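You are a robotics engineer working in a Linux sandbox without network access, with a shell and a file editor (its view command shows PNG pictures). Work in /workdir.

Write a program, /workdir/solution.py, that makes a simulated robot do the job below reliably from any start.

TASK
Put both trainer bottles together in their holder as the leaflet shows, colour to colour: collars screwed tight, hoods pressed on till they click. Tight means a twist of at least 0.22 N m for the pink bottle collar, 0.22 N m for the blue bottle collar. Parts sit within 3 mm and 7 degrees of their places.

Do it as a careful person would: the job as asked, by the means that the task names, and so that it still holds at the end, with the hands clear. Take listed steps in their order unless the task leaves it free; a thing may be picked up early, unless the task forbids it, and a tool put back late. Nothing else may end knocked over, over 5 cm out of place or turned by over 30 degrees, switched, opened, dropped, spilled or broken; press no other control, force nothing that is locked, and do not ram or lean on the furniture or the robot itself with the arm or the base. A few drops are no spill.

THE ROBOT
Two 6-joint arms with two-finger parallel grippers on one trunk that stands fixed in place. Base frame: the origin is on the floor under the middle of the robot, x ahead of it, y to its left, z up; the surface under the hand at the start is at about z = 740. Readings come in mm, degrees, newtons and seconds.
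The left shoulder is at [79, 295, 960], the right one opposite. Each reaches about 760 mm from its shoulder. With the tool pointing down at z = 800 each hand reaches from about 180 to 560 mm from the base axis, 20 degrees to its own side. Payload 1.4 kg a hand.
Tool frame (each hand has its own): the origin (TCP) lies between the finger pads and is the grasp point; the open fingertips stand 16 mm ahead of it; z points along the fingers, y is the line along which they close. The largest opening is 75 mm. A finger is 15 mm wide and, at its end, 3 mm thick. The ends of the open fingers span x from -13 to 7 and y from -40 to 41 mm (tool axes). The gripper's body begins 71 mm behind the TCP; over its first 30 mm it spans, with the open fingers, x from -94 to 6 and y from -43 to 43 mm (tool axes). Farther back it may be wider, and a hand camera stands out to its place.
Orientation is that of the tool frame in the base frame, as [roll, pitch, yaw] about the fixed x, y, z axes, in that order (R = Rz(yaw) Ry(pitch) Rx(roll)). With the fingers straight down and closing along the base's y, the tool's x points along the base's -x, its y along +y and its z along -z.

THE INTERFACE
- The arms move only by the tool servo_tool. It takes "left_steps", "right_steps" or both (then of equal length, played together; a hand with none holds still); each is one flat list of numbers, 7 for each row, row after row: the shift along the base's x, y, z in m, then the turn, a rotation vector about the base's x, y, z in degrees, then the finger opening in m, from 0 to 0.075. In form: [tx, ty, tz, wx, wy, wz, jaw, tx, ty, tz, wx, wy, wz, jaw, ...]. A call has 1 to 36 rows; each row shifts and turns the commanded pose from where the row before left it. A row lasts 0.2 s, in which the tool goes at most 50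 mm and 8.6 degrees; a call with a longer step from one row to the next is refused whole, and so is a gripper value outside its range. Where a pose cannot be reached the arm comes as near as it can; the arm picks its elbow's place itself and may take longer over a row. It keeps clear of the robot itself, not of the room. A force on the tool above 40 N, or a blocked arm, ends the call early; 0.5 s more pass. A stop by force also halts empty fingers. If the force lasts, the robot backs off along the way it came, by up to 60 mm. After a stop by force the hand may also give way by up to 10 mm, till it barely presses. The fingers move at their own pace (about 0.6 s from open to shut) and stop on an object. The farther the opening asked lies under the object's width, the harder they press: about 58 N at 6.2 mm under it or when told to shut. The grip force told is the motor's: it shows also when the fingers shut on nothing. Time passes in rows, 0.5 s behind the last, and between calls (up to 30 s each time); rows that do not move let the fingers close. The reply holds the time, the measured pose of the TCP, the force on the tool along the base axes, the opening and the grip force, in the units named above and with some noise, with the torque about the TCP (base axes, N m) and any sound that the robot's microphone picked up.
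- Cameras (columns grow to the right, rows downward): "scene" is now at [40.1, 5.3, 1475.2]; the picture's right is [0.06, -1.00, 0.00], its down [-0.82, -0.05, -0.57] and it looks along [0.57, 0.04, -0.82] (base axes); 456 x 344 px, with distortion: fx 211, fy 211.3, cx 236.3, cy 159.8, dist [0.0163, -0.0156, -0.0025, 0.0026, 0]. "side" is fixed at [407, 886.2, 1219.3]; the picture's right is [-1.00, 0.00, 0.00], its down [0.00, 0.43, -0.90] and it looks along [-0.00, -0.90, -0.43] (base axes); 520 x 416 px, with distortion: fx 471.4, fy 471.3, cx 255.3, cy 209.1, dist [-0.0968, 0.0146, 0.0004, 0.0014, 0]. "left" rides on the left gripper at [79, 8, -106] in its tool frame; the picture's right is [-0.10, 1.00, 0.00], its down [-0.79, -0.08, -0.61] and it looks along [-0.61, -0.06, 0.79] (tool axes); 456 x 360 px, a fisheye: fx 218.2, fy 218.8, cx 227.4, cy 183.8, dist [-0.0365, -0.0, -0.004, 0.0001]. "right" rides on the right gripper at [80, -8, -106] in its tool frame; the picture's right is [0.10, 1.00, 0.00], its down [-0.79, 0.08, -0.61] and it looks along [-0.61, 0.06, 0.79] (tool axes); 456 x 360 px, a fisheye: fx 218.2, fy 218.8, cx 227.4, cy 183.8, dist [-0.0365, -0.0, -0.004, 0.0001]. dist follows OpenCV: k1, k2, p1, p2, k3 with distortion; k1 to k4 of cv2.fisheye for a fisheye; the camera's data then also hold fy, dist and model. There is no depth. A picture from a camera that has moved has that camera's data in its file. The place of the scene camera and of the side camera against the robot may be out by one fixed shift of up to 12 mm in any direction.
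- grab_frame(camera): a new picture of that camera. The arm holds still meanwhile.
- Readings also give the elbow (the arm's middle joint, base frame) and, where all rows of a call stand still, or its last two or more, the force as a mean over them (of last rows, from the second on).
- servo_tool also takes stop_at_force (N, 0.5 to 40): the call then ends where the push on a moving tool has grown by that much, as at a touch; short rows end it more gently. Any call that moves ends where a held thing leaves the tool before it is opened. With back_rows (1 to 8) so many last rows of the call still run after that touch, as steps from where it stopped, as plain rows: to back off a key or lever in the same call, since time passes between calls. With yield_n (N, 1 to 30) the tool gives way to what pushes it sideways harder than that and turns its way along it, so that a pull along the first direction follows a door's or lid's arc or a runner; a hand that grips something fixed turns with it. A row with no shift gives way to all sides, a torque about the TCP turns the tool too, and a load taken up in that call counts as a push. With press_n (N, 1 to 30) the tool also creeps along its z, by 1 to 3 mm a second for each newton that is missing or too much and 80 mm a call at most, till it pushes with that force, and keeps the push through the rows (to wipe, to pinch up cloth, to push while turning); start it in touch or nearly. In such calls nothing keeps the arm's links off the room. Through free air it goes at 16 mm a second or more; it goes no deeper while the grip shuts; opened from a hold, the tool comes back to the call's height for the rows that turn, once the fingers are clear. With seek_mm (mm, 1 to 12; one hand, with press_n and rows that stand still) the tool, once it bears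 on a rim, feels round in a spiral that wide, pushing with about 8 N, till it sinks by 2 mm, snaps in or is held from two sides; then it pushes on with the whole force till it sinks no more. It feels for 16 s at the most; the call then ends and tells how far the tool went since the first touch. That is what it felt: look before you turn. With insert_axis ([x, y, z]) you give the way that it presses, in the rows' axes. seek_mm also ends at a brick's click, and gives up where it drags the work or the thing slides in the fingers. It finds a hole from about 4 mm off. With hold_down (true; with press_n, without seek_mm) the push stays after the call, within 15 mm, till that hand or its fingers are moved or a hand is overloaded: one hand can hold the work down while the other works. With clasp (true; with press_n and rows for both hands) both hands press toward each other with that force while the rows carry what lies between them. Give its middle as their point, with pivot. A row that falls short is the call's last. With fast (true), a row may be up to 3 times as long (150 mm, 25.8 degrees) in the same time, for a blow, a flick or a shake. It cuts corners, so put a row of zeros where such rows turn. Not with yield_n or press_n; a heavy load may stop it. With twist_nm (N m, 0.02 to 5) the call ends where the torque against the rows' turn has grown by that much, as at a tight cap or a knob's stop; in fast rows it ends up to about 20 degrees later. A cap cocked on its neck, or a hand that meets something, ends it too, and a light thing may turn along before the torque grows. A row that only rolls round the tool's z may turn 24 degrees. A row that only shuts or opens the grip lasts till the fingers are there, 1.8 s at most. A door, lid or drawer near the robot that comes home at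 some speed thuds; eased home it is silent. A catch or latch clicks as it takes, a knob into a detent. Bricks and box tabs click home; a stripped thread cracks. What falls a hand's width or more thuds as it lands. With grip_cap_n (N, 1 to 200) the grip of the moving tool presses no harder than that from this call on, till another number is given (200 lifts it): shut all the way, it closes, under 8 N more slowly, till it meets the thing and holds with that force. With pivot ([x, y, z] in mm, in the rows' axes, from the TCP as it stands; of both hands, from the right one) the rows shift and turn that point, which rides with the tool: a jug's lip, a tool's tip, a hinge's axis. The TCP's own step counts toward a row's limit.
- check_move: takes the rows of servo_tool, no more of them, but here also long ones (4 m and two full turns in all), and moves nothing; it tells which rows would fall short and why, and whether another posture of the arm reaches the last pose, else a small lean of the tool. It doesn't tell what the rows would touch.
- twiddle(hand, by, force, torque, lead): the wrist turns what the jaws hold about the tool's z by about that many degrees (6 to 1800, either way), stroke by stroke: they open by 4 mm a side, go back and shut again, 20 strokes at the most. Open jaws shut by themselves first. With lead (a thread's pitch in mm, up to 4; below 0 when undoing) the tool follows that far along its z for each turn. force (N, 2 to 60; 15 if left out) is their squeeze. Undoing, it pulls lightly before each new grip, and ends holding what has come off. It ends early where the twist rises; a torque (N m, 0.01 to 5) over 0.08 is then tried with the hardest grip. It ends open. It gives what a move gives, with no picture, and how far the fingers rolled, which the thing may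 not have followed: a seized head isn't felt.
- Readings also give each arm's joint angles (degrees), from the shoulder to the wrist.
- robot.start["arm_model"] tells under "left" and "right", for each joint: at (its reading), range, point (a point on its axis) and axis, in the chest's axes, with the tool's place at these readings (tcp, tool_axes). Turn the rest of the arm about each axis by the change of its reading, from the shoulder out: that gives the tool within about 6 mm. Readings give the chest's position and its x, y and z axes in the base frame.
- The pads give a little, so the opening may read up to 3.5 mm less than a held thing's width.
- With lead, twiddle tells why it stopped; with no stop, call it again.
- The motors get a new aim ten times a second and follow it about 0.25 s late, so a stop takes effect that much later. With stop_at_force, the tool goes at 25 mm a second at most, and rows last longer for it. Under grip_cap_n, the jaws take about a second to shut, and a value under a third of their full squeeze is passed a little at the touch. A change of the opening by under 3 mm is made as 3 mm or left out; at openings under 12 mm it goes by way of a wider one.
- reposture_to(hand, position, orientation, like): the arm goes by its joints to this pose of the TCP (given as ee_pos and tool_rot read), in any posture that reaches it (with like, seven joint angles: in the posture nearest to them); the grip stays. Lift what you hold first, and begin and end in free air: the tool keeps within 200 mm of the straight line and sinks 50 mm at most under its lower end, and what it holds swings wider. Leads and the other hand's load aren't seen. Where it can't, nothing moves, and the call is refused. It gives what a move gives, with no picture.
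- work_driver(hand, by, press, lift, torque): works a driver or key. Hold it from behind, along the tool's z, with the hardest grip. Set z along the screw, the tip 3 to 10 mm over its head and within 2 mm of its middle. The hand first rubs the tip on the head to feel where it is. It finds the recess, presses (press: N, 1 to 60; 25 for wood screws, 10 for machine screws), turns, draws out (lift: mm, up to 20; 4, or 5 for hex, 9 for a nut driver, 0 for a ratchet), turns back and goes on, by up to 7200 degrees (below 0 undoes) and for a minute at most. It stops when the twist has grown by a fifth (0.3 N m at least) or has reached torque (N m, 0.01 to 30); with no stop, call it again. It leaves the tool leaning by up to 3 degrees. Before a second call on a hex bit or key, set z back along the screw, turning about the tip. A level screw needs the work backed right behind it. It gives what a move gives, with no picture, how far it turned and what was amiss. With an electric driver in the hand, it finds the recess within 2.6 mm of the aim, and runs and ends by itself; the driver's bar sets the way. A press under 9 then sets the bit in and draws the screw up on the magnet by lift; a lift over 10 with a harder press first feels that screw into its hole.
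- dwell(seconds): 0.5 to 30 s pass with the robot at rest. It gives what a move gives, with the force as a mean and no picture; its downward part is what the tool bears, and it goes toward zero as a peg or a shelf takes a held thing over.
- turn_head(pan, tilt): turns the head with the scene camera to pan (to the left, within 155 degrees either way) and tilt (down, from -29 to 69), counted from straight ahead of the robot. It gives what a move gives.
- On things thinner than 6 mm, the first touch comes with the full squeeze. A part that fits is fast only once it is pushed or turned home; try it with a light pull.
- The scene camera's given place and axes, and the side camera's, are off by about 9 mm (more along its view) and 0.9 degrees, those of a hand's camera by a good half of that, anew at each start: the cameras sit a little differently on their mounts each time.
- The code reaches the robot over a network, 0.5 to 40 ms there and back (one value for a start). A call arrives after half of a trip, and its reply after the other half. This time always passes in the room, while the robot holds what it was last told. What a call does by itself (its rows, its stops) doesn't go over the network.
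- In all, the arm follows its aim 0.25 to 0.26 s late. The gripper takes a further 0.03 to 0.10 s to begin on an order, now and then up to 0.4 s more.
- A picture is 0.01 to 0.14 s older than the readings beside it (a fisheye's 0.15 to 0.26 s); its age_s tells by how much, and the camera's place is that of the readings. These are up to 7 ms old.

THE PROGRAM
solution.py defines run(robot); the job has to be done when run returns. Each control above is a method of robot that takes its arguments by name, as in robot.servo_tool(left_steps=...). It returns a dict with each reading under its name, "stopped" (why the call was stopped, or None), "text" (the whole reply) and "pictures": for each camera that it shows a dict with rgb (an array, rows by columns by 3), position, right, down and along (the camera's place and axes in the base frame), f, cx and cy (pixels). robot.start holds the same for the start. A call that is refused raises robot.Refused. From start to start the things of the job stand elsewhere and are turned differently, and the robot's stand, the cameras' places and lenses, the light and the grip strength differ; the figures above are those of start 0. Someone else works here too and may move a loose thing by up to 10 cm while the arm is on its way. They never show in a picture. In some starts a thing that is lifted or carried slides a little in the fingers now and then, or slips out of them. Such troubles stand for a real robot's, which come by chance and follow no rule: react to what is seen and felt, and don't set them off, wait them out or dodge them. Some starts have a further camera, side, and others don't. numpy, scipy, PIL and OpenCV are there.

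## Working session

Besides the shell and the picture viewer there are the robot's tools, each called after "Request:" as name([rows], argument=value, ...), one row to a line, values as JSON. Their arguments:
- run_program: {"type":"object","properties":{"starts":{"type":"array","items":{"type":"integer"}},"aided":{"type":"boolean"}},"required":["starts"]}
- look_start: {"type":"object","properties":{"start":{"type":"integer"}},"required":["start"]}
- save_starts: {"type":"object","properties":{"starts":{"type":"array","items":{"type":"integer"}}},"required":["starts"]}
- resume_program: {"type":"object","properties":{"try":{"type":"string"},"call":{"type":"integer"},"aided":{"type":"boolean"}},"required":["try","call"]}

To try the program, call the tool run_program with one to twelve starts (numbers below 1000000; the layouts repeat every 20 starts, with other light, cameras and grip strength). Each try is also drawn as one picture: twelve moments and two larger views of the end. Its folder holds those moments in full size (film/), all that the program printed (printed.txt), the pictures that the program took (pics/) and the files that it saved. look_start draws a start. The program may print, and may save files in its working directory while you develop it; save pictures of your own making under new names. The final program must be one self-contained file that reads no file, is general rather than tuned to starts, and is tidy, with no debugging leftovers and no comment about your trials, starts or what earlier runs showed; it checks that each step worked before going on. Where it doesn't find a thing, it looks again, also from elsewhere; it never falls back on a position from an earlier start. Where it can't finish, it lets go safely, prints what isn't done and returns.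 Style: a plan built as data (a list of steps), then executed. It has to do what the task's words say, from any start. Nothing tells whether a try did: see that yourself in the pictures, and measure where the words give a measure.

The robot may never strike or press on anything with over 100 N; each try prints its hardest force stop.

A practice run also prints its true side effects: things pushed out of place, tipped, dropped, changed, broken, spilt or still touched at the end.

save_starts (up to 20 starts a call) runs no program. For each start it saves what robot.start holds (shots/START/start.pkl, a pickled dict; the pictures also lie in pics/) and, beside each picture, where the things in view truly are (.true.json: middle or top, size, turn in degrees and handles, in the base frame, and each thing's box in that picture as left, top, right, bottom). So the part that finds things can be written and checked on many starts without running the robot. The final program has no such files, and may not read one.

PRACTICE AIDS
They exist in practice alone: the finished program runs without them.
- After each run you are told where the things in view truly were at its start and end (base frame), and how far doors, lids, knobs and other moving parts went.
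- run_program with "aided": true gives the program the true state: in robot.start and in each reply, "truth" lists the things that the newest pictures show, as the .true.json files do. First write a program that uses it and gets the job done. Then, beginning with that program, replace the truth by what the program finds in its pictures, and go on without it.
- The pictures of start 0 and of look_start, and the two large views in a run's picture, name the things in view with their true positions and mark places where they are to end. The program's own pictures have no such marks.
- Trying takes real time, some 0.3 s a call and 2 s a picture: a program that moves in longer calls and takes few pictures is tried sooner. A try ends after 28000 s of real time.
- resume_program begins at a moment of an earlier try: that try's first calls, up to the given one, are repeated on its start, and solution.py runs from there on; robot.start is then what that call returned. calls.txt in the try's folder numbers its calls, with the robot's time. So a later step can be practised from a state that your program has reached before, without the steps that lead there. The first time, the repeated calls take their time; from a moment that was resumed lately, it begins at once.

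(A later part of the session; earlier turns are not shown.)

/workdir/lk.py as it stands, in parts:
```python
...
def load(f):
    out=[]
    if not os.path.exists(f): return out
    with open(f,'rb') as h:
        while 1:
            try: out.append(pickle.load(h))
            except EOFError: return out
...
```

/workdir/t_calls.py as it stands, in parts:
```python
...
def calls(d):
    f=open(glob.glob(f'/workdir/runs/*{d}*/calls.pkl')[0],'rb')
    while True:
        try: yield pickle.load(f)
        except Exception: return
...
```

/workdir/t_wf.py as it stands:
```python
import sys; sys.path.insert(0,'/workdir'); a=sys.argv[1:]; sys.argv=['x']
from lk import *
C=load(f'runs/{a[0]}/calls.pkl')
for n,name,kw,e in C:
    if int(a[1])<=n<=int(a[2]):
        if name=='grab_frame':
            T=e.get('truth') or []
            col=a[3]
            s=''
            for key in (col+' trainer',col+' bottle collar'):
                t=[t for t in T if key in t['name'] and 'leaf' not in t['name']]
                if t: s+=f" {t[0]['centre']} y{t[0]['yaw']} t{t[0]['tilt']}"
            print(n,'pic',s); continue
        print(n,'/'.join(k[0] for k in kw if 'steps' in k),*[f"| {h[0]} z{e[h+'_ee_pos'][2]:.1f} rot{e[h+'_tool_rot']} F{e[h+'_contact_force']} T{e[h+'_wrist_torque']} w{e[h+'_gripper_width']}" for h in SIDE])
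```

```bash
cd /workdir && cat src/a_geometry.py src/b_arm.py
```

```text
"""Puts two trainer bottles together in their holder.

The hand cameras find the parts by their outlines, and the same measurements calibrate the arms.
Each step of PLAN is planned round the things on the table, steered by sight and checked.
Lengths are in mm and angles in radians, unless a name or a docstring says degrees.
"""
import itertools
from contextlib import suppress
from dataclasses import dataclass

import cv2
import numpy as np
from scipy.spatial.distance import cdist
from scipy.spatial.transform import Rotation

cv2.setNumThreads(1)

# ---------------------------------------------------------------- geometry and kinematics

UP = np.array([0., 0., 1.])
TABLE = 740.
SIDE = {"left": 1, "right": -1}
OTHER = {"left": "right", "right": "left"}
JOINT_LOW = np.radians([-148, -88, 25, -88, -88, -118])
JOINT_HIGH = np.radians([148, 118, 175, 88, 88, 118])
WRIST_TO_TCP = np.array([44, 0, 166.3])
UPPER_ARM, FOREARM, WRIST = 264., np.array([-60., 0., 245.]), 74.
OPEN = 75.


def rx(a):
    c, s = np.cos(a), np.sin(a)
    return np.array([[1, 0, 0], [0, c, -s], [0, s, c]])


def ry(a):
    c, s = np.cos(a), np.sin(a)
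    return np.array([[c, 0, s], [0, 1, 0], [-s, 0, c]])


def rz(a):
    c, s = np.cos(a), np.sin(a)
    return np.array([[c, -s, 0], [s, c, 0], [0, 0, 1]])


def expm(v):
    return cv2.Rodrigues(np.asarray(v, float))[0]


def logm(R):
    return Rotation.from_matrix(R).as_rotvec()


def skew(v):
    return np.array([[0, -v[2], v[1]], [v[2], 0, -v[0]], [-v[1], v[0], 0]])


def norm(v):
    return np.linalg.norm(v, axis=-1)


def unit(v):
    return v / (norm(v)[..., None] + 1e-12)


def wrap(a, period=2 * np.pi):
    return (a + period / 2) % period - period / 2


def azimuth(v):
    return np.arctan2(v[1], v[0])


def turns(axes, points):
    """Twists (columns, about the origin) of turns about the axes through the points."""
    return np.r_[axes.T, np.cross(points, axes).T]


def shifts(axes):
    return np.r_[0 * axes.T, axes.T]


def about(point):
    """Takes a twist about the origin to the turn and the shift of a point."""
    A = np.eye(6)
    A[3:, :3] = -skew(point)
    return A


@dataclass
class Pose:
    R: np.ndarray
    p: np.ndarray

    def __matmul__(self, other):
        return Pose(self.R @ other.R, self.p + self.R @ other.p)

    def inverse(self):
        return Pose(self.R.T, -self.R.T @ self.p)

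    def apply(self, X):
        return X @ self.R.T + self.p

    def local(self, X):
        return (X - self.p) @ self.R

    def moved(self, shift):
        return Pose(self.R, self.p + shift)

    def turned(self, R, centre):
        return Pose(R @ self.R, centre + R @ (self.p - centre))

    def nudged(self, step):
        return Pose(expm(step[:3]) @ self.R, self.p + step[3:])

    def gap(self, goal):
        """The step that nudges this pose to the goal."""
        return np.r_[logm(goal.R @ self.R.T), goal.p - self.p]

    def apart(self, other):
        """How far two poses differ, a turn counting as the way of a point 80 mm out."""
        return norm(self.gap(other) * np.repeat([80, 1], 3))

    @property
    def yaw(self):
        return azimuth(self.R[:, 0])

    @property
    def lean(self):
        """Degrees between the z axis and the vertical."""
        return np.degrees(np.arccos(np.clip(self.R[2, 2], -1, 1)))


def pointing(yaw, tilt):
    """Tool axes with the fingers tilted from straight down toward a heading, both in degrees."""
    return rz(np.radians(yaw)) @ ry(np.radians(180 - tilt))


def shoulder(hand):
    return np.array([60., 300. * SIDE[hand], 960.])


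def forward(hand, q):
    """The tool's pose, and a point and the direction of each joint's axis."""
    R = rz(q[0])
    points, axes = [shoulder(hand), shoulder(hand) + 20 * R[:, 0]], [UP] + [R[:, 1]] * 3
    for angle, link in zip(q[1:4], (UPPER_ARM * UP, FOREARM, WRIST * UP)):
        R = R @ ry(angle)
        points.append(points[-1] + R @ link)
    R1 = R @ rx(q[4]) @ rz(q[5])
    return (Pose(R1, points[-1] + R1 @ WRIST_TO_TCP), np.array(points + points[-1:]),
            np.array(axes + [R[:, 0], R1[:, 2]]))


def inverse(hand, pose):
    """Joint angles for a tool pose, or None where it is out of reach."""
    w = pose.p - pose.R @ WRIST_TO_TCP - shoulder(hand)
    heading = azimuth(w)
    L = rz(-heading) @ pose.R
    pitch = np.arctan2(L[0, 2], L[2, 2]) % (2 * np.pi)
    swing = -np.arcsin(np.clip(L[1, 2], -1, 1))
    M = rx(-swing) @ ry(-pitch) @ L
    out = np.hypot(w[0], w[1]) - 20 - WRIST * np.sin(pitch)
    up = w[2] - WRIST * np.cos(pitch)
    fore = norm(FOREARM)
    c = (out ** 2 + up ** 2 - UPPER_ARM ** 2 - fore ** 2) / (2 * UPPER_ARM * fore)
    if abs(c) > 1:
        return None
    bend = np.arccos(c)
    lift = np.arctan2(out, up) - np.arctan2(fore * np.sin(bend), UPPER_ARM + fore * c)
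    elbow = bend + np.arctan2(-FOREARM[0], FOREARM[2])
    return np.array([heading, lift, elbow, pitch - lift - elbow, swing, np.arctan2(M[1, 0], M[0, 0])])


def joint_room(q):
    """Degrees left to the nearest joint limit."""
    return -99. if q is None else np.degrees(min((q - JOINT_LOW).min(), (JOINT_HIGH - q).min()))


def read_pose(reading, hand):
    R = Rotation.from_euler("xyz", reading[hand + "_tool_rot"], degrees=True).as_matrix()
    return Pose(R, np.array(reading[hand + "_ee_pos"], float))


def read_joints(reading, hand):
    s, a = SIDE[hand], reading[hand + "_joint angles"]
    return np.radians([-s * a[0], a[1], a[3], a[4], -s * (a[5] - 90), -s * a[6]])


# ---------------------------------------------------------------- the arms and their cameras

FINGER_FRONT, FINGER_TIP = 7.1, 15.5
FINGER_THICKNESS = ([-72, -62, -50, -35, -20, -12, -4, 5, 15], [28, 27.5, 23.35, 17.18, 10.86, 7.49, 5.86, 4.3, 2.5])
FINGER_BACK = ([-72, -45, -35, -25, -15, -5, 5, 15], [-80, -48.12, -40.49, -33.64, -27.12, -20.77, -13.78, -4.33])
LINK_WEIGHTS = np.array([14.4, 9.6, 4.6, 3.9, 6.9])


class Lens:
    """A fisheye lens."""

    def __init__(self, picture):
        self.f = np.array([picture["f"], picture["fy"]])
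        self.centre = np.array([picture["cx"], picture["cy"]])
        self.k = np.array(picture["dist"], float)
        self.size = picture["rgb"].shape[:2]
        v, u = np.indices(self.size)
        self.lit = ((np.hypot(u - self.centre[0], v - self.centre[1]) < self.f[0])
                    & (u > 3) & (v > 3) & (u < self.size[1] - 4) & (v < self.size[0] - 4))

    def stretch(self, angle):
        a, k = np.minimum(angle * angle, 2.2), self.k
        return 1 + a * (k[0] + a * (k[1] + a * (k[2] + a * k[3])))

    def project(self, X):
        r = np.hypot(X[..., 0], X[..., 1]) + 1e-9
        angle = np.arctan2(r, X[..., 2])
        return X[..., :2] * (angle * self.stretch(angle) / r)[..., None] * self.f + self.centre

    def rays(self, pixels):
        m = (pixels - self.centre) / self.f
        angle = r = norm(m)[..., None] + 1e-12
        for _ in range(8):
            angle = r / self.stretch(angle)
        return np.concatenate([m * np.sin(angle) / r, np.cos(angle)], -1)


def sample(image, pixels, how=cv2.INTER_LINEAR):
    pixels = pixels.astype(np.float32)
    return cv2.remap(image, pixels[..., 0], pixels[..., 1], how, borderMode=cv2.BORDER_REPLICATE)


def peaks(score, strength):
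    """For each row the column of the best score, and the fraction of a column to the strength's crest."""
    k = score[:, 1:-1].argmax(1) + 1
    a, b, c = (strength[np.arange(len(k)), k + d] for d in (-1, 0, 1))
    return k, np.clip(.5 * (a - c) / np.minimum(a - 2 * b + c, -1e-3), -1, 1)


class Arm:
    """Tells where the tool and its camera truly are at given joint readings.

    The errors x are: joint offsets, sag under gravity, shift and tilt of the arm's foot,
    turn and shift of the camera on its mount, and a small rest that changes with the posture.
    """
    OFFSET, SAG, FOOT, TILT, MOUNT, REST = (slice(0, 6), slice(6, 10), slice(10, 13), slice(13, 15),
                                            slice(15, 21), slice(21, 27))
    SIZE = 27
    MEAN = np.r_[np.zeros(6), np.radians([.05, .05, .42, .42]), np.zeros(17)]
    SPREAD = np.r_[np.radians([1.5, 1.5, 1.5, 3, 3, 3, .04, .08, .15, .3]), 10, 7, 6,
                   np.radians([.7, .7, .45, .45, .45]), 6, 6, 6, np.radians([.12] * 3), .6, .6, .6]

    def __init__(self, hand, start):
        picture = start["pictures"][hand]
        u, _, v = np.linalg.svd(np.array([picture["right"], picture["down"], picture["along"]], float).T)
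        self.hand, self.lens, self.x = hand, Lens(picture), self.MEAN.copy()
        self.nominal_mount = read_pose(start, hand).inverse() @ Pose(u @ v, np.array(picture["position"], float))
        self.q, self.jaw = read_joints(start, hand), start[hand + "_gripper_width"]
        self.white_balance = np.ones(3, np.float32)

    def fit_white_balance(self, shots):
        pixels = np.concatenate([shot.rgb[::3, ::3].reshape(-1, 3) for shot in shots])
        pixels = pixels[pixels.max(1) < 250]
        white = pixels[pixels.min(1) >= np.percentile(pixels.min(1), 92)].mean(0)
        self.white_balance = (white.mean() / white).astype(np.float32)

    def gravity(self, q):
        """Torques (N m) of the arm's weight on the four joints that sag."""
        tool, points, axes = forward(self.hand, q)
        centres = np.r_[(points[1:4] + points[2:5]) / 2, [points[4], points[4] + 80 * tool.R[:, 2]]]
        arms = np.array([LINK_WEIGHTS[j - 1:] @ (centres[j - 1:] - points[j]) for j in range(1, 5)]) / 1000
        return arms[:, 0] * axes[1:5, 1] - arms[:, 1] * axes[1:5, 0]

    def bend(self, q):
        return self.x[self.OFFSET] + np.r_[0, self.x[self.SAG] * self.gravity(q), 0]

    def foot(self):
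        level = Pose(np.eye(3), self.x[self.FOOT])
        return level.turned(expm(np.r_[self.x[self.TILT], 0]), shoulder(self.hand))

    def tool(self, q=None):
        q = self.q if q is None else q
        return (self.foot() @ forward(self.hand, q + self.bend(q))[0]).nudged(self.x[self.REST])

    def mount(self):
        return self.nominal_mount.nudged(self.x[self.MOUNT])

    def camera(self, q=None):
        return self.tool(q) @ self.mount()

    def joints_for(self, pose):
        """The joint readings at which the tool truly has this pose, or None."""
        true = inverse(self.hand, self.foot().inverse() @ pose.nudged(-self.x[self.REST]))
        return None if true is None else true - self.bend(true - self.x[self.OFFSET])

    def twists(self, q=None):
        """How the tool and the camera move with each of the errors."""
        q = self.q if q is None else q
        tool, points, axes = forward(self.hand, q + self.bend(q))
        J = np.zeros((6, self.SIZE))
        J[:, self.OFFSET] = turns(axes, points + self.x[self.FOOT])
        J[:, self.SAG] = J[:, 1:5] * self.gravity(q)
        J[:, self.FOOT] = shifts(np.eye(3))
        J[:, self.TILT] = turns(np.eye(3)[:2], shoulder(self.hand))
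        tool = self.tool(q)
        J[:, self.REST] = np.c_[turns(np.eye(3), tool.p), shifts(np.eye(3))]
        K = J.copy()
        K[:, self.MOUNT] = np.c_[turns(tool.R.T, tool.apply(self.mount().p)), shifts(tool.R.T)]
        return J, K

    def finger_edges(self, jaw, mount):
        """Pixels on the fingers' outline in the hand's own camera, and their outward normals."""
        zo, zi = np.linspace(13, -48, 40), np.linspace(13, -40, 24)
        pixels, normals = [], []
        for side in (1, -1):
            outer = np.c_[FINGER_FRONT + 0 * zo, side * (jaw / 2 + np.interp(zo, *FINGER_THICKNESS)), zo]
            inner = np.c_[np.interp(zi, *FINGER_BACK), side * jaw / 2 + 0 * zi, zi]
            tip = np.array([[FINGER_FRONT, side * (jaw / 2 + 1.25), FINGER_TIP]] * 4)
            outer, inner, tip = (self.lens.project(mount.local(X)) for X in (outer, inner, tip))
            for line, outward in ((outer, side), (inner, -side)):
                n = np.gradient(line, axis=0)[:, ::-1] * [1, -1]
                pixels.append(line)
                normals.append(n * np.sign(n[:, :1]) * outward)
            pixels.append(tip)
            normals.append(tip - (outer[3] + inner[2]) / 2)
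        return np.concatenate(pixels), unit(np.concatenate(normals))

    def fit_mount(self, shots):
        """Places the camera on the hand by the outline of the dark fingers; returns the fit's information."""
        prior = np.diag(self.SPREAD[self.MOUNT] ** -2.)
        greys = [shot.rgb.mean(2, dtype=np.float32) for shot in shots]
        for reach in (26, 22, 18, 12, 8, 5, 3, 2, 2, 2):
            H, b, mount = prior.copy(), -prior @ self.x[self.MOUNT], self.mount()
            for grey, shot in zip(greys, shots):
                U, n = self.finger_edges(shot.jaw, mount)
                t = np.arange(-reach - 3, reach + 3.01, .5)
                I = sample(grey, U[:, None] + n[:, None] * t[:, None], cv2.INTER_CUBIC)
                rise = I[:, 7:-5] - I[:, 5:-7]
                score = rise * (I[:, 2:-10] < np.median(grey[270:290, 200:250]) + 45)
                k, fraction = peaks(score, rise)
                off = t[6:-6][k] + .5 * fraction
                w = np.clip((score[np.arange(len(k)), k] - 8) / 30, 0, 1) / (1 + (4 * off / reach) ** 2)
                J = np.array([((self.finger_edges(shot.jaw, mount.nudged(e * 1e-4))[0] - U) * n).sum(1) / 1e-4
                              for e in np.eye(6)])
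                H += 4 * (J * w) @ J.T / len(shots)
                b += 4 * J @ (w * off) / len(shots)
            self.x[self.MOUNT] += np.linalg.solve(H, b)
        return H

    def gripper_mask(self, jaw, grow):
        """The pixels of the hand's own camera that its gripper covers."""
        mask, z = np.zeros(self.lens.size, np.uint8), np.linspace(16, -72, 23)
        y = np.linspace(-70, 70, 15)
        palm = self.lens.project(self.mount().local(np.c_[FINGER_FRONT + 0 * y, y, -58 + 0 * y]))
        polygons = [np.r_[palm, [[palm[-1, 0], len(mask)], [palm[0, 0], len(mask)]]]]
        for side in (1, -1):
            outer = np.c_[FINGER_FRONT + 0 * z, side * (jaw / 2 + np.interp(z, *FINGER_THICKNESS)), z]
            for x in (np.interp(z, *FINGER_BACK), FINGER_FRONT + 0 * z):
                inner = np.c_[x, side * jaw / 2 + 0 * z, z]
                polygons.append(self.lens.project(self.mount().local(np.r_[outer, inner[::-1]])))
        for polygon in polygons:
            cv2.fillPoly(mask, [np.round(polygon).astype(np.int32)], 1)
        return cv2.dilate(mask, np.ones((2 * grow + 1,) * 2, np.uint8)) > 0


@dataclass
class Shot:
    """A picture of a hand's camera, with the arm's joints and the opening of its fingers."""
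    arm: Arm
    rgb: np.ndarray
    q: np.ndarray
    jaw: float


def matched_rays(shots):
    """Features that two shots share: the shots' numbers and the rays in their cameras."""
    rays, codes, pairs = [], [], []
    for shot in shots:
        free = shot.arm.lens.lit & ~shot.arm.gripper_mask(shot.jaw, 6)
        grey = cv2.cvtColor(shot.rgb, cv2.COLOR_RGB2GRAY)
        keys, code = cv2.SIFT_create(contrastThreshold=.015).detectAndCompute(grey, free.astype(np.uint8))
        small = np.array([key.size < 10 for key in keys])
        rays.append(shot.arm.lens.rays(np.array([key.pt for key in keys])[small] - .25))
        codes.append(np.sqrt(code[small] / code[small].sum(1, keepdims=True)))
    for i, j in itertools.combinations(range(len(shots)), 2):
        alike = codes[i] @ codes[j].T
        best, two = alike.argmax(1), 1 - np.partition(alike, -2, axis=1)[:, -2:]
        sure = (alike.argmax(0)[best] == np.arange(len(best))) & (two[:, 1] < .6 * two[:, 0])
        if sure.sum() > 12:
            pairs.append((np.full(sure.sum(), i), np.full(sure.sum(), j), rays[i][sure], rays[j][best[sure]]))
    return [np.concatenate(column) for column in zip(*pairs)]


def calibrate(arms, shots):
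    """Fits the arms' errors so that the rays of shared features meet; returns their covariance."""
    n, size = len(shots), len(arms) * Arm.SIZE
    prior = np.diag(np.r_[np.tile(Arm.SPREAD, len(arms)), np.tile(Arm.SPREAD[Arm.REST], n)] ** -2.)
    for k, arm in enumerate(arms):
        own = slice(k * Arm.SIZE + Arm.MOUNT.start, k * Arm.SIZE + Arm.MOUNT.stop)
        prior[own, own] = arm.fit_mount([shot for shot in shots if shot.arm is arm])
        arm.fit_white_balance([shot for shot in shots if shot.arm is arm])
    I, J, rays_i, rays_j = matched_rays(shots)
    change, rows = np.zeros(size + 6 * n), np.arange(len(I))
    for scale in (15, 10, 8, 5, 4, 3, 2, 2, 1.5, 1, 1, .7, .7, .6, .6, .6):
        G, cameras = np.zeros((n, 6, len(change))), []
        for i, shot in enumerate(shots):
            k, rest = arms.index(shot.arm) * Arm.SIZE, slice(size + 6 * i, size + 6 * i + 6)
            cameras.append((shot.arm.tool(shot.q).nudged(change[rest])) @ shot.arm.mount())
            moves = about(cameras[-1].p) @ shot.arm.twists(shot.q)[1]
            G[i, :, k:k + Arm.REST.start], G[i, :, rest] = moves[:, :Arm.REST.start], moves[:, Arm.REST]
        R, C = np.array([c.R for c in cameras]), np.array([c.p for c in cameras])
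        a, b, t = np.einsum("nij,nj->ni", R[I], rays_i), np.einsum("nij,nj->ni", R[J], rays_j), C[I] - C[J]
        ta, tb, tt = ((t * v).sum(1, keepdims=True) for v in (a, b, t))
        span = np.sqrt(2 * tt - ta ** 2 - tb ** 2) + 1e-6
        miss = (t * np.cross(a, b)).sum(1, keepdims=True) / span
        f = miss / span
        along = np.cross(a, b) - f * (2 * t - ta * a - tb * b)
        M = np.zeros((len(I), n, 6))
        M[rows, I] = np.c_[np.cross(a, np.cross(b, t)) + f * ta * np.cross(a, t), along] / span
        M[rows, J] = np.c_[np.cross(b, np.cross(t, a)) + f * tb * np.cross(b, t), -along] / span
        focal, G = arms[0].lens.f[0], G.reshape(6 * n, -1)
        M, miss = focal * M.reshape(len(I), -1), focal * miss[:, 0]
        w = ((tt > 25 ** 2) & (span ** 2 > .1 * tt))[:, 0] / (1 + (miss / scale) ** 2) ** (1 + .5 * (scale < 2))
        w /= (2 * scale) ** 2
        H = G.T @ ((M.T * w) @ M) @ G + prior
        step = -np.linalg.solve(H, G.T @ (M.T @ (w * miss)) + prior @ change)
        change += step
        for k, arm in enumerate(arms):
            arm.x += step[k * Arm.SIZE:(k + 1) * Arm.SIZE]
    return np.linalg.inv(H)[:size, :size]
```

```bash
cd /workdir && grep -n "=====" runs/015_start80/out.txt; python3 t_wf.py 015_start80 375 412 pink | cut -c1-260; python3 - <<'E'
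import sys; sys.argv=['x']
from lk import *
C=load('runs/015_start80/calls.pkl')
for n,name,kw,e in C:
    if n in (395,396): print(n,name,e.keys()); print([t for t in e.get('truth') or [] if 'pink' in t['name']][:6])
E
```

```text
16:===== fit pink bottle call 18 t=15.8 cpu=5
41:===== fit blue bottle call 55 t=52.7 cpu=7
62:===== fit pink ring call 85 t=80.2 cpu=10
83:===== fit pink straw call 114 t=111.6 cpu=12
108:===== fit pink teat call 147 t=143.6 cpu=15
132:===== fit pink collar call 176 t=167.8 cpu=17
158:===== screw_down pink collar call 208 t=203.1 cpu=20
207:===== tighten pink collar call 282 t=326.0 cpu=29
243:===== tighten pink collar call 336 t=398.8 cpu=37
267:===== align pink ring call 376 t=447.8 cpu=40
286:===== fit pink hood call 401 t=481.4 cpu=44
324:===== check pink hood call 444 t=523.0 cpu=46
331:===== tighten pink collar call 449 t=526.0 cpu=48
375 r | l z814.4 rot[176.3, -56.3, -95.5] F[-2.5, 0.1, 1.4] T[0.02, -0.04, -0.01] w69.8 | r z906.0 rot[178.4, 42.4, -100.3] F[0.3, -0.2, -1.9] T[0.05, 0.0, 0.01] w68.2
376 l | l z843.4 rot[175.0, -56.9, -93.9] F[-4.6, -1.5, 1.5] T[-0.01, -0.03, 0.01] w69.8 | r z906.2 rot[178.4, 42.4, -100.3] F[0.1, -0.3, -1.7] T[0.04, -0.01, 0.01] w68.2
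377 pic  [473.0, 134.0, 804.0] y-149.0 t0 [473.0, 134.0, 857.0] y-19.0 t0
378 pic  [473.0, 134.0, 804.0] y-149.0 t0 [473.0, 134.0, 857.0] y-19.0 t0
379 r | l z843.4 rot[175.1, -56.9, -94.0] F[-2.2, -0.7, 0.0] T[0.02, 0.01, 0.01] w69.8 | r z929.6 rot[176.3, 36.8, -150.4] F[1.8, 1.7, -0.3] T[-0.03, 0.01, 0.04] w75.0
380 l | l z912.9 rot[-178.7, 19.6, -139.2] F[-2.9, 1.2, -0.2] T[0.0, 0.05, 0.01] w69.8 | r z929.6 rot[176.3, 36.8, -150.4] F[1.8, 1.5, -0.8] T[0.0, 0.04, 0.0] w75.0
381 pic  [473.0, 134.0, 804.0] y-149.0 t0 [473.0, 134.0, 857.0] y-19.0 t0
382 l | l z889.5 rot[-178.7, 20.0, -139.5] F[0.0, -0.2, 0.5] T[-0.01, 0.01, 0.0] w69.8 | r z929.6 rot[176.3, 36.8, -150.4] F[1.0, 0.9, -0.1] T[-0.03, 0.07, 0.0] w75.0
383 pic  [473.0, 134.0, 804.0] y-149.0 t0 [473.0, 134.0, 857.0] y-19.0 t0
384 l | l z866.3 rot[-178.7, 20.0, -139.5] F[0.0, 0.3, 1.1] T[-0.03, 0.02, 0.03] w69.8 | r z929.6 rot[176.3, 36.8, -150.4] F[1.4, 1.0, -0.1] T[-0.04, 0.05, 0.02] w75.0
385 pic  [473.0, 134.0, 804.0] y-149.0 t0 [473.0, 134.0, 857.0] y-19.0 t0
386 l | l z865.9 rot[-178.8, 19.9, -139.7] F[-1.8, 0.7, -0.1] T[-0.01, -0.02, 0.04] w50.5 | r z929.6 rot[176.3, 36.8, -150.4] F[1.3, 0.6, -0.4] T[-0.01, 0.05, -0.01] w75.0
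387 l | l z866.1 rot[-179.7, 20.0, 70.5] F[-3.5, 0.5, 0.0] T[0.02, -0.02, 0.01] w50.5 | r z929.7 rot[176.3, 36.8, -150.4] F[1.3, 0.1, -0.4] T[0.0, 0.05, 0.02] w75.0
388 l | l z866.5 rot[180.0, 20.0, 70.3] F[3.7, -0.8, 2.7] T[-0.01, 0.03, -0.02] w50.5 | r z929.7 rot[176.3, 36.8, -150.4] F[1.2, 0.4, 0.5] T[-0.01, 0.01, 0.0] w75.0
389 l | l z866.1 rot[-179.6, 20.0, 70.5] F[3.4, -0.4, 0.2] T[0.01, 0.01, 0.0] w68.5 | r z929.8 rot[176.3, 36.8, -150.4] F[1.5, 1.0, -0.7] T[-0.01, 0.04, -0.01] w75.0
390 pic  [473.0, 134.0, 804.0] y62.0 t0 [473.0, 134.0, 857.0] y-169.0 t0
391 pic  [473.0, 134.0, 804.0] y62.0 t0 [473.0, 134.0, 857.0] y-169.0 t0
392 l | l z869.0 rot[-178.4, 20.3, 151.9] F[4.0, -1.2, -0.2] T[-0.02, 0.04, -0.07] w68.5 | r z929.8 rot[176.3, 36.8, -150.4] F[1.6, 0.7, -0.1] T[-0.01, 0.03, 0.04] w75.0
393 pic  [473.0, 134.0, 804.0] y62.0 t0 [473.0, 134.0, 857.0] y-169.0 t0
394 l | l z868.3 rot[-178.4, 20.3, 151.9] F[-3.1, 0.7, 0.1] T[0.02, 0.01, 0.0] w68.5 | r z929.9 rot[176.3, 36.8, -150.4] F[0.7, 0.7, -0.3] T[-0.01, 0.04, 0.01] w75.0
395 l | l z867.2 rot[-178.4, 20.4, 151.9] F[-2.9, 0.7, -0.2] T[0.01, 0.01, -0.03] w68.5 | r z929.9 rot[176.3, 36.8, -150.4] F[0.6, 1.2, -0.7] T[-0.04, 0.04, 0.04] w75.0
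396 l | l z866.8 rot[-178.6, 20.2, 152.2] F[0.1, -0.2, 0.9] T[-0.01, 0.03, -0.01] w50.8 | r z929.9 rot[176.3, 36.9, -150.4] F[0.3, -0.1, 0.0] T[0.03, 0.03, 0.02] w75.0
397 l | l z866.3 rot[-179.1, 20.4, 139.4] F[-3.4, 1.6, 1.3] T[0.01, -0.01, 0.01] w50.8 | r z929.9 rot[176.3, 36.9, -150.5] F[0.4, 0.4, 0.0] T[-0.01, 0.04, 0.05] w75.0
398 l | l z866.8 rot[-179.2, 20.6, 139.3] F[3.2, -0.8, 1.2] T[0.0, 0.03, 0.03] w50.8 | r z930.0 rot[176.3, 36.9, -150.5] F[0.7, 0.6, 0.0] T[0.01, 0.02, 0.04] w75.0
399 l | l z865.6 rot[-179.2, 20.4, 139.3] F[1.2, -0.4, -0.1] T[-0.01, -0.01, 0.02] w68.8 | r z930.0 rot[176.3, 36.9, -150.5] F[-0.3, 0.5, -0.9] T[-0.01, -0.02, -0.01] w75.0
400 pic  [472.0, 134.0, 804.0] y49.0 t0 [472.0, 134.0, 857.0] y179.0 t0
401 pic  [472.0, 134.0, 804.0] y49.0 t0 [472.0, 134.0, 857.0] y179.0 t0
402 l | l z906.6 rot[-179.2, 20.6, 139.3] F[-0.5, 1.1, -1.1] T[-0.02, 0.0, -0.01] w68.8 | r z930.0 rot[176.3, 36.9, -150.5] F[0.7, 1.2, -0.7] T[0.0, 0.02, 0.02] w75.0
403 l | l z820.3 rot[-178.7, 19.8, -169.9] F[0.1, -0.2, 0.3] T[0.01, 0.01, 0.0] w68.8 | r z930.1 rot[176.3, 36.9, -150.5] F[-0.2, 1.3, 0.8] T[0.01, 0.0, -0.02] w75.0
404 pic  [472.0, 134.0, 804.0] y49.0 t0 [472.0, 134.0, 857.0] y179.0 t0
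405 l | l z790.7 rot[-179.5, 20.1, -177.2] F[2.0, 0.1, -0.4] T[-0.02, 0.08, 0.02] w68.8 | r z930.1 rot[176.3, 36.9, -150.5] F[1.5, 0.1, 0.7] T[0.02, 0.03, 0.05] w75.0
406 pic  [472.0, 134.0, 804.0] y49.0 t0 [472.0, 134.0, 857.0] y179.0 t0
407 l | l z763.5 rot[-179.0, 20.1, -176.1] F[1.4, -0.3, 0.2] T[0.0, 0.02, -0.02] w68.8 | r z930.1 rot[176.3, 36.9, -150.5] F[0.6, 0.7, -0.1] T[-0.05, 0.06, 0.01] w75.0
408 pic  [472.0, 134.0, 804.0] y49.0 t0 [472.0, 134.0, 857.0] y179.0 t0
409 l | l z764.1 rot[-179.0, 20.3, -175.8] F[-2.0, -0.7, 0.5] T[0.03, -0.03, 0.03] w68.8 | r z930.2 rot[176.3, 36.9, -150.5] F[0.0, 0.5, 0.8] T[0.01, 0.05, 0.02] w75.0
410 l | l z764.1 rot[-178.9, 20.2, -175.5] F[-0.1, -0.2, 1.1] T[0.04, -0.02, 0.04] w52.8 | r z930.2 rot[176.3, 36.9, -150.5] F[0.7, 1.1, 0.0] T[0.0, -0.01, 0.0] w75.0
411 l | l z816.7 rot[-178.9, 20.1, -175.7] F[-0.8, 0.2, -1.9] T[0.01, 0.0, 0.0] w52.8 | r z930.2 rot[176.3, 36.9, -150.5] F[1.0, 0.2, -0.8] T[-0.02, 0.03, 0.04] w75.0
412 pic  [472.0, 134.0, 804.0] y49.0 t0 [472.0, 134.0, 857.0] y179.0 t0
395 servo_tool dict_keys(['stopped', 'time_s', 'left_ee_pos', 'left_tool_rot', 'left_contact_force', 'left_wrist_torque', 'left_gripper_width', 'left_grip_force', 'left_joint angles', 'left_elbow', 'right_ee_pos', 'right_tool_rot', 'right_contact_force', 'right_wrist_torque', 'right_gripper_width', 'right_grip_force', 'right_joint angles', 'right_elbow', "left joints allow a turn about the tool's z of", 'chest position', 'chest axes', 'head pan, tilt', 'truth', 'text'])
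[{'name': 'pink trainer bottle', 'centre': [473.0, 134.0, 804.0], 'size': [54.0, 54.0, 112.0], 'yaw': 62.0, 'tilt': 0, 'foot_top_z': [748.0, 860.0]}, {'name': 'pink handle ring', 'centre': [472.0, 134.0, 812.0], 'size': [117.0, 51.0, 63.0], 'yaw': -69.0, 'tilt': 0, 'foot_top_z': [781.0, 844.0]}, {'name': 'pink bottle collar', 'centre': [473.0, 134.0, 857.0], 'size': [52.0, 51.0, 25.0], 'yaw': -169.0, 'tilt': 0, 'foot_top_z': [845.0, 870.0]}, {'name': 'pink teat hood', 'centre': [437.0, 376.0, 766.0], 'size': [54.0, 52.0, 44.0], 'yaw': -89.0, 'tilt': 0, 'foot_top_z': [744.0, 788.0]}]
396 servo_tool dict_keys(['stopped', 'time_s', 'left_ee_pos', 'left_tool_rot', 'left_contact_force', 'left_mean force', 'left_wrist_torque', 'left_gripper_width', 'left_grip_force', 'left_joint angles', 'left_elbow', 'right_ee_pos', 'right_tool_rot', 'right_contact_force', 'right_mean force', 'right_wrist_torque', 'right_gripper_width', 'right_grip_force', 'right_joint angles', 'right_elbow', "left joints allow a turn about the tool's z of", 'chest position', 'chest axes', 'head pan, tilt', 'truth', 'text'])
[{'name': 'pink trainer bottle', 'centre': [472.0, 133.0, 804.0], 'size': [54.0, 54.0, 112.0], 'yaw': 62.0, 'tilt': 1, 'foot_top_z': [748.0, 861.0]}, {'name': 'pink handle ring', 'centre': [472.0, 132.0, 813.0], 'size': [117.0, 51.0, 63.0], 'yaw': -68.0, 'tilt': 1, 'foot_top_z': [780.0, 845.0]}, {'name': 'pink bottle collar', 'centre': [472.0, 132.0, 858.0], 'size': [52.0, 51.0, 25.0], 'yaw': -168.0, 'tilt': 1, 'foot_top_z': [845.0, 870.0]}, {'name': 'pink teat hood', 'centre': [437.0, 376.0, 766.0], 'size': [54.0, 52.0, 44.0], 'yaw': -89.0, 'tilt': 0, 'foot_top_z': [744.0, 788.0]}]
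```

```bash
cd /workdir && python3 t_wf.py 015_start80 356 374 pink | cut -c1-260; echo; python3 t_wf.py 015_start74 286 306 pink | cut -c1-260; sed -n 158,266p runs/015_start80/out.txt | grep -v "look\|fingers" | cut -c1-220
```

```text
356 pic  [472.0, 133.0, 804.0] y-148.0 t0 [471.0, 133.0, 858.0] y-18.0 t0
357 r | l z812.8 rot[176.0, -56.1, -94.9] F[1.5, 0.3, 0.0] T[0.04, 0.01, -0.22] w52.8 | r z871.6 rot[177.9, 42.6, -98.8] F[-0.3, -1.7, 3.6] T[-0.16, 0.04, 0.23] w50.2
358 r | l z812.8 rot[176.3, -56.1, -95.6] F[-2.9, 0.5, -0.6] T[-0.08, 0.04, -0.28] w52.8 | r z871.9 rot[178.2, 42.8, -99.2] F[3.6, 1.3, 4.4] T[-0.06, 0.02, 0.38] w50.2
359 r | l z812.9 rot[176.9, -56.1, -96.4] F[-2.2, 0.9, 0.1] T[-0.11, 0.14, -0.48] w52.8 | r z872.0 rot[178.7, 42.5, -99.5] F[3.4, 1.4, 2.8] T[-0.02, -0.06, 0.46] w50.2
360 pic  [471.0, 134.0, 804.0] y-149.0 t1 [470.0, 134.0, 858.0] y-19.0 t1
361 r | l z813.0 rot[177.2, -56.1, -96.7] F[-2.6, 0.8, 0.5] T[-0.04, -0.04, -0.19] w52.8 | r z872.2 rot[178.9, 42.9, -99.4] F[0.8, -0.5, 2.7] T[-0.02, 0.11, 0.16] w50.2
362 r | l z813.0 rot[176.4, -56.1, -95.7] F[-2.6, -0.4, 0.5] T[-0.03, -0.05, -0.01] w52.8 | r z870.1 rot[179.1, 42.6, -99.4] F[-4.1, -3.4, -0.2] T[0.0, -0.03, 0.03] w68.2
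363 r | l z813.0 rot[176.4, -56.1, -95.7] F[-1.0, 0.3, -0.2] T[0.01, -0.01, -0.01] w52.8 | r z872.7 rot[177.5, 41.4, -100.5] F[-4.9, -3.0, -0.8] T[0.02, -0.02, -0.01] w68.2
364 pic  [472.0, 134.0, 805.0] y-149.0 t1 [471.0, 134.0, 858.0] y-18.0 t1
365 r | l z813.0 rot[176.4, -56.1, -95.7] F[-1.5, 0.1, 0.2] T[-0.01, -0.05, -0.02] w52.8 | r z870.6 rot[177.4, 41.5, -99.4] F[-4.7, -3.8, -1.1] T[0.0, -0.01, 0.0] w68.2
366 r | l z812.7 rot[176.3, -56.0, -95.7] F[-1.9, -0.9, 0.4] T[0.08, -0.08, 0.0] w52.8 | r z869.7 rot[177.5, 41.5, -99.3] F[3.0, 3.9, 1.7] T[-0.07, 0.06, -0.01] w50.2
367 pic  [472.0, 134.0, 804.0] y-149.0 t1 [471.0, 134.0, 857.0] y-18.0 t1
368 r | l z813.0 rot[176.7, -56.0, -95.9] F[4.6, 2.5, -0.1] T[0.21, 0.07, -0.3] w52.4 | r z869.1 rot[177.5, 42.1, -99.3] F[2.3, 2.0, 4.1] T[-0.22, 0.08, 0.17] w50.2
369 r | l z813.0 rot[176.9, -56.1, -96.1] F[2.8, 2.5, 0.3] T[-0.06, 0.01, -0.31] w52.8 | r z869.4 rot[177.9, 42.4, -99.5] F[1.6, -0.2, 1.4] T[0.08, 0.14, 0.44] w50.2
370 r | l z813.3 rot[177.5, -56.2, -96.9] F[3.3, 1.9, 0.6] T[-0.02, 0.09, -0.49] w52.8 | r z869.3 rot[178.3, 42.4, -100.2] F[3.3, 0.6, 4.6] T[-0.07, -0.03, 0.53] w50.2
371 pic  [471.0, 134.0, 805.0] y-149.0 t2 [470.0, 134.0, 858.0] y-20.0 t2
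372 r | l z813.3 rot[177.7, -56.2, -97.2] F[1.5, 0.9, -0.1] T[0.21, -0.16, -0.24] w52.8 | r z869.8 rot[178.5, 42.9, -100.1] F[5.6, 3.4, 4.0] T[-0.22, 0.28, 0.28] w50.2
373 r | l z813.4 rot[176.5, -56.2, -95.7] F[-0.1, 0.5, 0.5] T[0.0, -0.02, -0.01] w52.8 | r z868.8 rot[178.2, 42.8, -100.2] F[-3.9, -3.0, 0.2] T[-0.01, -0.04, 0.03] w68.2
374 l | l z814.4 rot[176.3, -56.3, -95.5] F[-1.7, -1.0, 0.1] T[0.03, -0.02, -0.02] w69.8 | r z868.8 rot[178.2, 42.8, -100.2] F[-3.0, -2.7, 0.9] T[-0.01, 0.02, 0.03] w68.2

286 pic  [306.0, -8.0, 804.0] y-83.0 t0 [306.0, -8.0, 857.0] y-79.0 t0
287 l | l z867.5 rot[-176.6, 49.2, 123.7] F[0.1, -0.2, 1.1] T[-0.03, 0.01, 0.06] w50.7 | r z810.2 rot[179.6, -54.9, 109.4] F[-0.4, 0.4, 1.1] T[0.02, -0.05, -0.06] w52.9
288 pic  [306.0, -8.0, 804.0] y-83.0 t0 [306.0, -8.0, 857.0] y-79.0 t0
289 l | l z865.7 rot[-176.6, 49.1, 123.7] F[-0.7, 3.5, 5.9] T[0.12, 0.14, 0.01] w50.7 | r z809.7 rot[179.6, -54.8, 109.4] F[-0.5, -1.8, 0.6] T[-0.03, -0.05, 0.0] w52.9
290 l | l z866.1 rot[-175.9, 49.3, 123.7] F[-1.9, 1.5, 2.9] T[0.02, 0.03, 0.21] w50.7 | r z809.9 rot[-179.8, -54.8, 108.7] F[0.1, -0.5, 0.2] T[0.01, 0.02, -0.17] w52.9
291 l | l z866.3 rot[-175.4, 49.4, 123.5] F[-2.7, 1.0, 4.9] T[0.01, 0.05, 0.49] w50.7 | r z810.2 rot[-179.2, -54.9, 107.8] F[0.4, 0.1, 1.8] T[-0.01, -0.03, -0.42] w52.9
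292 l | l z866.8 rot[-174.6, 49.2, 123.5] F[-4.1, 0.5, 2.7] T[-0.11, 0.03, 0.69] w50.7 | r z810.5 rot[-178.3, -55.0, 106.6] F[0.4, 0.8, 0.4] T[0.0, -0.01, -0.66] w52.9
293 pic  [308.0, -8.0, 804.0] y-85.0 t1 [310.0, -8.0, 857.0] y-80.0 t1
294 l | l z866.2 rot[-174.4, 48.9, 123.9] F[-1.6, 1.8, 4.6] T[0.14, -0.13, 0.17] w50.7 | r z810.4 rot[-178.1, -55.0, 106.4] F[1.4, -0.8, 1.1] T[-0.07, 0.19, -0.14] w52.9
295 l | l z864.4 rot[-174.3, 48.4, 124.0] F[-1.6, 2.0, 0.7] T[-0.02, 0.0, -0.02] w68.8 | r z810.4 rot[-179.7, -55.1, 108.4] F[-0.1, -0.4, 1.4] T[-0.13, -0.03, 0.01] w52.9
296 l | l z867.1 rot[-176.2, 48.3, 124.0] F[2.8, -0.7, -0.7] T[0.03, 0.0, -0.02] w68.8 | r z810.4 rot[-179.7, -55.1, 108.4] F[1.0, -0.9, 0.9] T[-0.12, 0.0, -0.03] w52.9
297 pic  [307.0, -8.0, 804.0] y-84.0 t1 [308.0, -9.0, 858.0] y-79.0 t1
298 l | l z867.9 rot[-176.3, 48.8, 124.2] F[1.0, -0.8, -0.5] T[0.03, 0.0, -0.03] w68.8 | r z810.4 rot[-179.7, -55.1, 108.4] F[1.2, -0.6, -0.1] T[-0.1, 0.03, 0.0] w52.9
299 l | l z868.3 rot[-176.8, 49.2, 123.8] F[2.0, -0.9, 0.4] T[0.05, 0.02, 0.04] w68.8 | r z810.4 rot[-179.7, -55.1, 108.4] F[1.0, -1.3, 1.3] T[-0.11, 0.01, -0.05] w52.9
300 l | l z868.9 rot[-177.0, 49.3, 123.8] F[1.9, -2.1, -0.2] T[0.08, -0.03, 0.1] w51.1 | r z810.5 rot[-179.8, -55.2, 108.6] F[0.6, -0.4, 0.8] T[-0.09, 0.01, -0.06] w52.9
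301 pic  [307.0, -8.0, 804.0] y-84.0 t1 [307.0, -9.0, 858.0] y-79.0 t1
302 l | l z866.9 rot[-177.0, 49.0, 123.8] F[-2.5, 0.8, 5.2] T[0.01, -0.04, 0.07] w51.1 | r z810.1 rot[-179.9, -55.0, 108.6] F[1.6, -1.8, 0.5] T[0.03, 0.1, -0.1] w52.9
303 l | l z867.1 rot[-176.6, 49.1, 123.7] F[-4.1, 4.1, 5.1] T[-0.1, -0.14, 0.21] w51.1 | r z810.2 rot[-179.5, -55.1, 108.0] F[1.7, -1.3, 0.1] T[0.14, 0.1, -0.14] w52.9
304 l | l z867.1 rot[-175.6, 49.1, 123.7] F[-2.9, 1.8, 2.4] T[-0.02, -0.04, 0.46] w51.1 | r z810.3 rot[-178.6, -55.1, 106.9] F[1.8, -1.2, 1.7] T[-0.04, 0.06, -0.43] w52.9
305 l | l z867.3 rot[-175.0, 49.3, 123.4] F[-3.4, 1.5, 3.6] T[-0.1, -0.02, 0.71] w51.1 | r z810.5 rot[-178.0, -55.1, 106.3] F[0.2, -1.2, 0.0] T[0.03, 0.07, -0.61] w52.9
306 pic  [309.0, -8.0, 804.0] y-85.0 t2 [310.0, -9.0, 857.0] y-80.0 t2
===== screw_down pink collar call 208 t=203.1 cpu=20
  handles 84.7
     T  we [473.  134.4 754. ] y-82 t0 bo [473. 133. 804.] y35 t0 ri [473. 133. 812.] y-95 t0 te [473. 133. 881.] y-138 t0 co [473. 133. 863.] y111 t0
   twisted 150 n220 z 870.5 lag [ 0.9  1.6 -2.6] [ 0.1  0.6 -0.4] F [-2.7, 0.3, 3.4] T [-0.05, 0.06, 0.01] w 50.5 g 31.7
  handles 77.6
     T  we [473.  134.4 754. ] y-82 t0 bo [473. 133. 804.] y28 t0 ri [473. 133. 812.] y-102 t0 te [473. 133. 881.] y-146 t0 co [473. 133. 861.] y-38 t0
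   twisted 150 n230 z 870.3 lag [ 0.6  0.5 -2.5] [ 0.   0.5 -0.7] F [-3.4, 0.7, 4.4] T [-0.01, 0.02, 0.01] w 50.2 g 31.7
  handles 75.4
     T  we [473.  134.4 754. ] y-82 t0 bo [473. 133. 804.] y26 t0 ri [473. 133. 812.] y-105 t0 te [473. 133. 881.] y-148 t0 co [473. 133. 860.] y172 t0
   twisted 150 n239 z 868.4 lag [ 0.3  0.5 -2. ] [ 0.   0.6 -0.6] F [-4.0, 0.8, 1.9] T [0.01, -0.01, 0.03] w 50.8 g 34.7
  handles 11.7
     T  we [473.  134.4 754. ] y-82 t0 bo [473. 133. 804.] y-37 t0 ri [473. 133. 812.] y-168 t0 te [473. 134. 881.] y149 t0 co [473. 133. 859.] y23 t0
   twisted 150 n250 z 868.0 lag [ 0.7  1.  -2.8] [ 0.1  0.3 -0.7] F [-2.9, 0.5, 3.9] T [0.03, 0.02, 0.0] w 51.0 g 34.8
  handles 7.6
     T  we [473.  133.4 754. ] y-82 t0 bo [473. 133. 804.] y-41 t0 ri [473. 133. 812.] y-172 t0 te [473. 133. 881.] y145 t0 co [473. 133. 858.] y-127 t0
   twisted 150 n259 z 867.9 lag [ 0.3  0.3 -3.2] [-0.2  0.5 -0.6] F [-3.4, 1.8, 2.6] T [-0.02, 0.03, 0.02] w 51.0 g 34.0
  handles 120.3
     T  we [473.  133.4 754. ] y-82 t0 bo [473. 134. 804.] y-109 t0 ri [473. 133. 812.] y120 t0 te [473. 133. 881.] y76 t0 co [473. 134. 858.] y84 t0
   twisted 150 n269 z 866.8 lag [ 0.4  0.5 -2.8] [-0.1  0.2 -0.7] F [-3.3, 2.0, 2.9] T [-0.03, -0.03, 0.0] w 50.8 g 30.4
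  handles 26.0
     T  we [473.  133.4 754. ] y-82 t0 bo [473. 134. 804.] y158 t0 ri [473. 134. 812.] y27 t0 te [473. 134. 881.] y-18 t0 co [473. 134. 857.] y-65 t0
   twisted 150 n278 z 867.0 lag [ 0.1  0.9 -2.7] [-0.2  0.6 -0.3] F [-2.9, 1.1, 3.3] T [0.0, 0.06, 0.09] w 50.2 g 30.9
  handles 63.0
     T  we [473.  133.4 754. ] y-82 t0 bo [473. 134. 804.] y14 t0 ri [474. 133. 812.] y-117 t0 te [474. 134. 881.] y-162 t0 co [473. 134. 857.] y145 t0
     T  we [473.  133.4 754. ] y-82 t0 bo [473. 134. 804.] y14 t0 ri [474. 133. 812.] y-117 t0 st [474. 134. 824.] y-165 t0 te [474. 134. 881.] y-162 t0 co [473. 134. 857.] y145 t0
#### state screw_down_pink_collar call 282 t=326.0
===== tighten pink collar call 282 t=326.0 cpu=29
  handles 63.1
     T  we [473.  133.4 754. ] y-82 t0 bo [473. 134. 804.] y14 t0 ri [474. 133. 812.] y-117 t0 te [474. 134. 881.] y-162 t0 co [473. 134. 857.] y145 t0
   twisted 150 n294 z 866.8 lag [ 1.2  0.7 -0.5] [-0.   0.4 -0.6] F [3.3, -0.9, 2.7] T [-0.05, 0.03, 0.04] w 51.0 g 32.2
  handles 94.2
     T  we [473.  133.4 754. ] y-82 t0 bo [473. 134. 804.] y-135 t0 ri [472. 133. 812.] y94 t0 te [473. 133. 881.] y49 t0 co [473. 134. 857.] y-4 t0
   twisted 14 n303 z 868.0 lag [ 1.2  0.6 -1.1] [ 0.2  0.1 -0.7] F [-2.6, 0.8, 2.2] T [0.05, 0.0, 0.02] w 50.8 g 34.2
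  handles 80.7
     T  we [473.  133.4 754. ] y-82 t0 bo [472. 134. 804.] y-148 t0 ri [472. 134. 812.] y81 t0 te [472. 134. 881.] y36 t0 co [472. 134. 857.] y-18 t0
  FAIL tighten pink collar the pink bottle is not where it was
#### state fail_tighten_pink_collar_315 call 315 t=374.4
  RECOVER 315
      pink well [465.8 130.6 741.8] lean 0.4 yaw 13 true [473.  133.4 754. ] [740.0, 768.0] -82.0 0
      pink bottle [465.3 130.7 748.8] lean 0.2 yaw -23 true [472. 134. 804.] [748.0, 860.0] -148.0 0
      pink ring [465.  130.7 837.9] lean 0.3 yaw 81 true [472. 134. 812.] [781.0, 844.0] 81.0 0
      pink straw [465.9 130.5 774.8] lean 0.3 yaw -42 true [472. 134. 824.] [775.0, 872.0] 32.0 0
      pink teat [465.9 130.6 861.9] lean 1.7 yaw -32 true [472. 134. 881.] [861.0, 901.0] 36.0 0
      pink collar [465.6 130.9 845.6] lean 0.0 yaw 0 true [472. 134. 857.] [845.0, 870.0] -18.0 0
      pink hood [429.8 374.3 743.1] lean 1.5 yaw -13 true [437. 376. 766.] [744.0, 788.0] -89.0 0
      blue well [483.2   1.7 741.5] lean 0.2 yaw 10 true [491.    4.6 754. ] [740.0, 768.0] -82.0 0
      blue bottle [483.5   1.6 748.6] lean 0.3 yaw 6 true [491.   4. 804.] [748.0, 860.0] -77.0 0
      blue ring [ 546.  -286.6  803. ] lean 0.6 yaw 95 true [ 553. -283.  777.] [746.0, 809.0] -85.0 0
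      blue straw [ 469.9 -336.2  743.6] lean 0.3 yaw 19 true [ 477. -332.  793.] [744.0, 842.0] -85.0 0
      blue teat [ 477.2 -218.7  744. ] lean 1.4 yaw -0 true [ 484. -215.  764.] [744.0, 784.0] -85.0 0
      blue collar [ 413.1 -173.5  744.8] lean 0.2 yaw 0 true [ 421. -170.  756.] [744.0, 769.0] -85.0 0
      blue hood [ 419.1 -276.4  743. ] lean 0.2 yaw -18 true [ 427. -273.  766.] [744.0, 788.0] -85.0 0
===== tighten pink collar call 336 t=398.8 cpu=37
  handles 81.0
     T  we [473.  133.4 754. ] y-82 t0 bo [472. 134. 804.] y-148 t0 ri [472. 134. 812.] y81 t0 te [472. 134. 881.] y36 t0 co [472. 134. 857.] y-18 t0
     T  bo [472. 133. 804.] y-148 t0 ri [471. 133. 813.] y81 t0 te [471. 133. 881.] y36 t0 co [471. 133. 858.] y-18 t0
  wring right [(0.03, 0.06), (0.23, 0.23), (0.39, 0.25), (0.46, 0.46)] True
     T  bo [471. 134. 804.] y-149 t1 ri [470. 134. 813.] y80 t1 te [469. 134. 881.] y34 t1 co [470. 134. 858.] y-19 t1
     T  bo [472. 134. 804.] y-149 t1 ri [471. 134. 812.] y80 t1 te [470. 134. 881.] y35 t1 co [471. 134. 857.] y-18 t1
  wring right [(0.01, -0.02), (0.18, 0.35), (0.45, 0.34), (0.54, 0.53)] True
     T  bo [471. 134. 805.] y-149 t2 ri [470. 134. 813.] y80 t2 te [468. 134. 881.] y33 t2 co [470. 134. 858.] y-20 t2
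     T  we [472.  133.4 754. ] y-82 t0 bo [473. 134. 804.] y-149 t0 ri [472. 134. 812.] y80 t0 st [472. 134. 824.] y30 t0 te [472. 134. 881.] y33 t0 co [473. 134. 857.] y-19 t0
#### state tighten_pink_collar call 376 t=447.8
```

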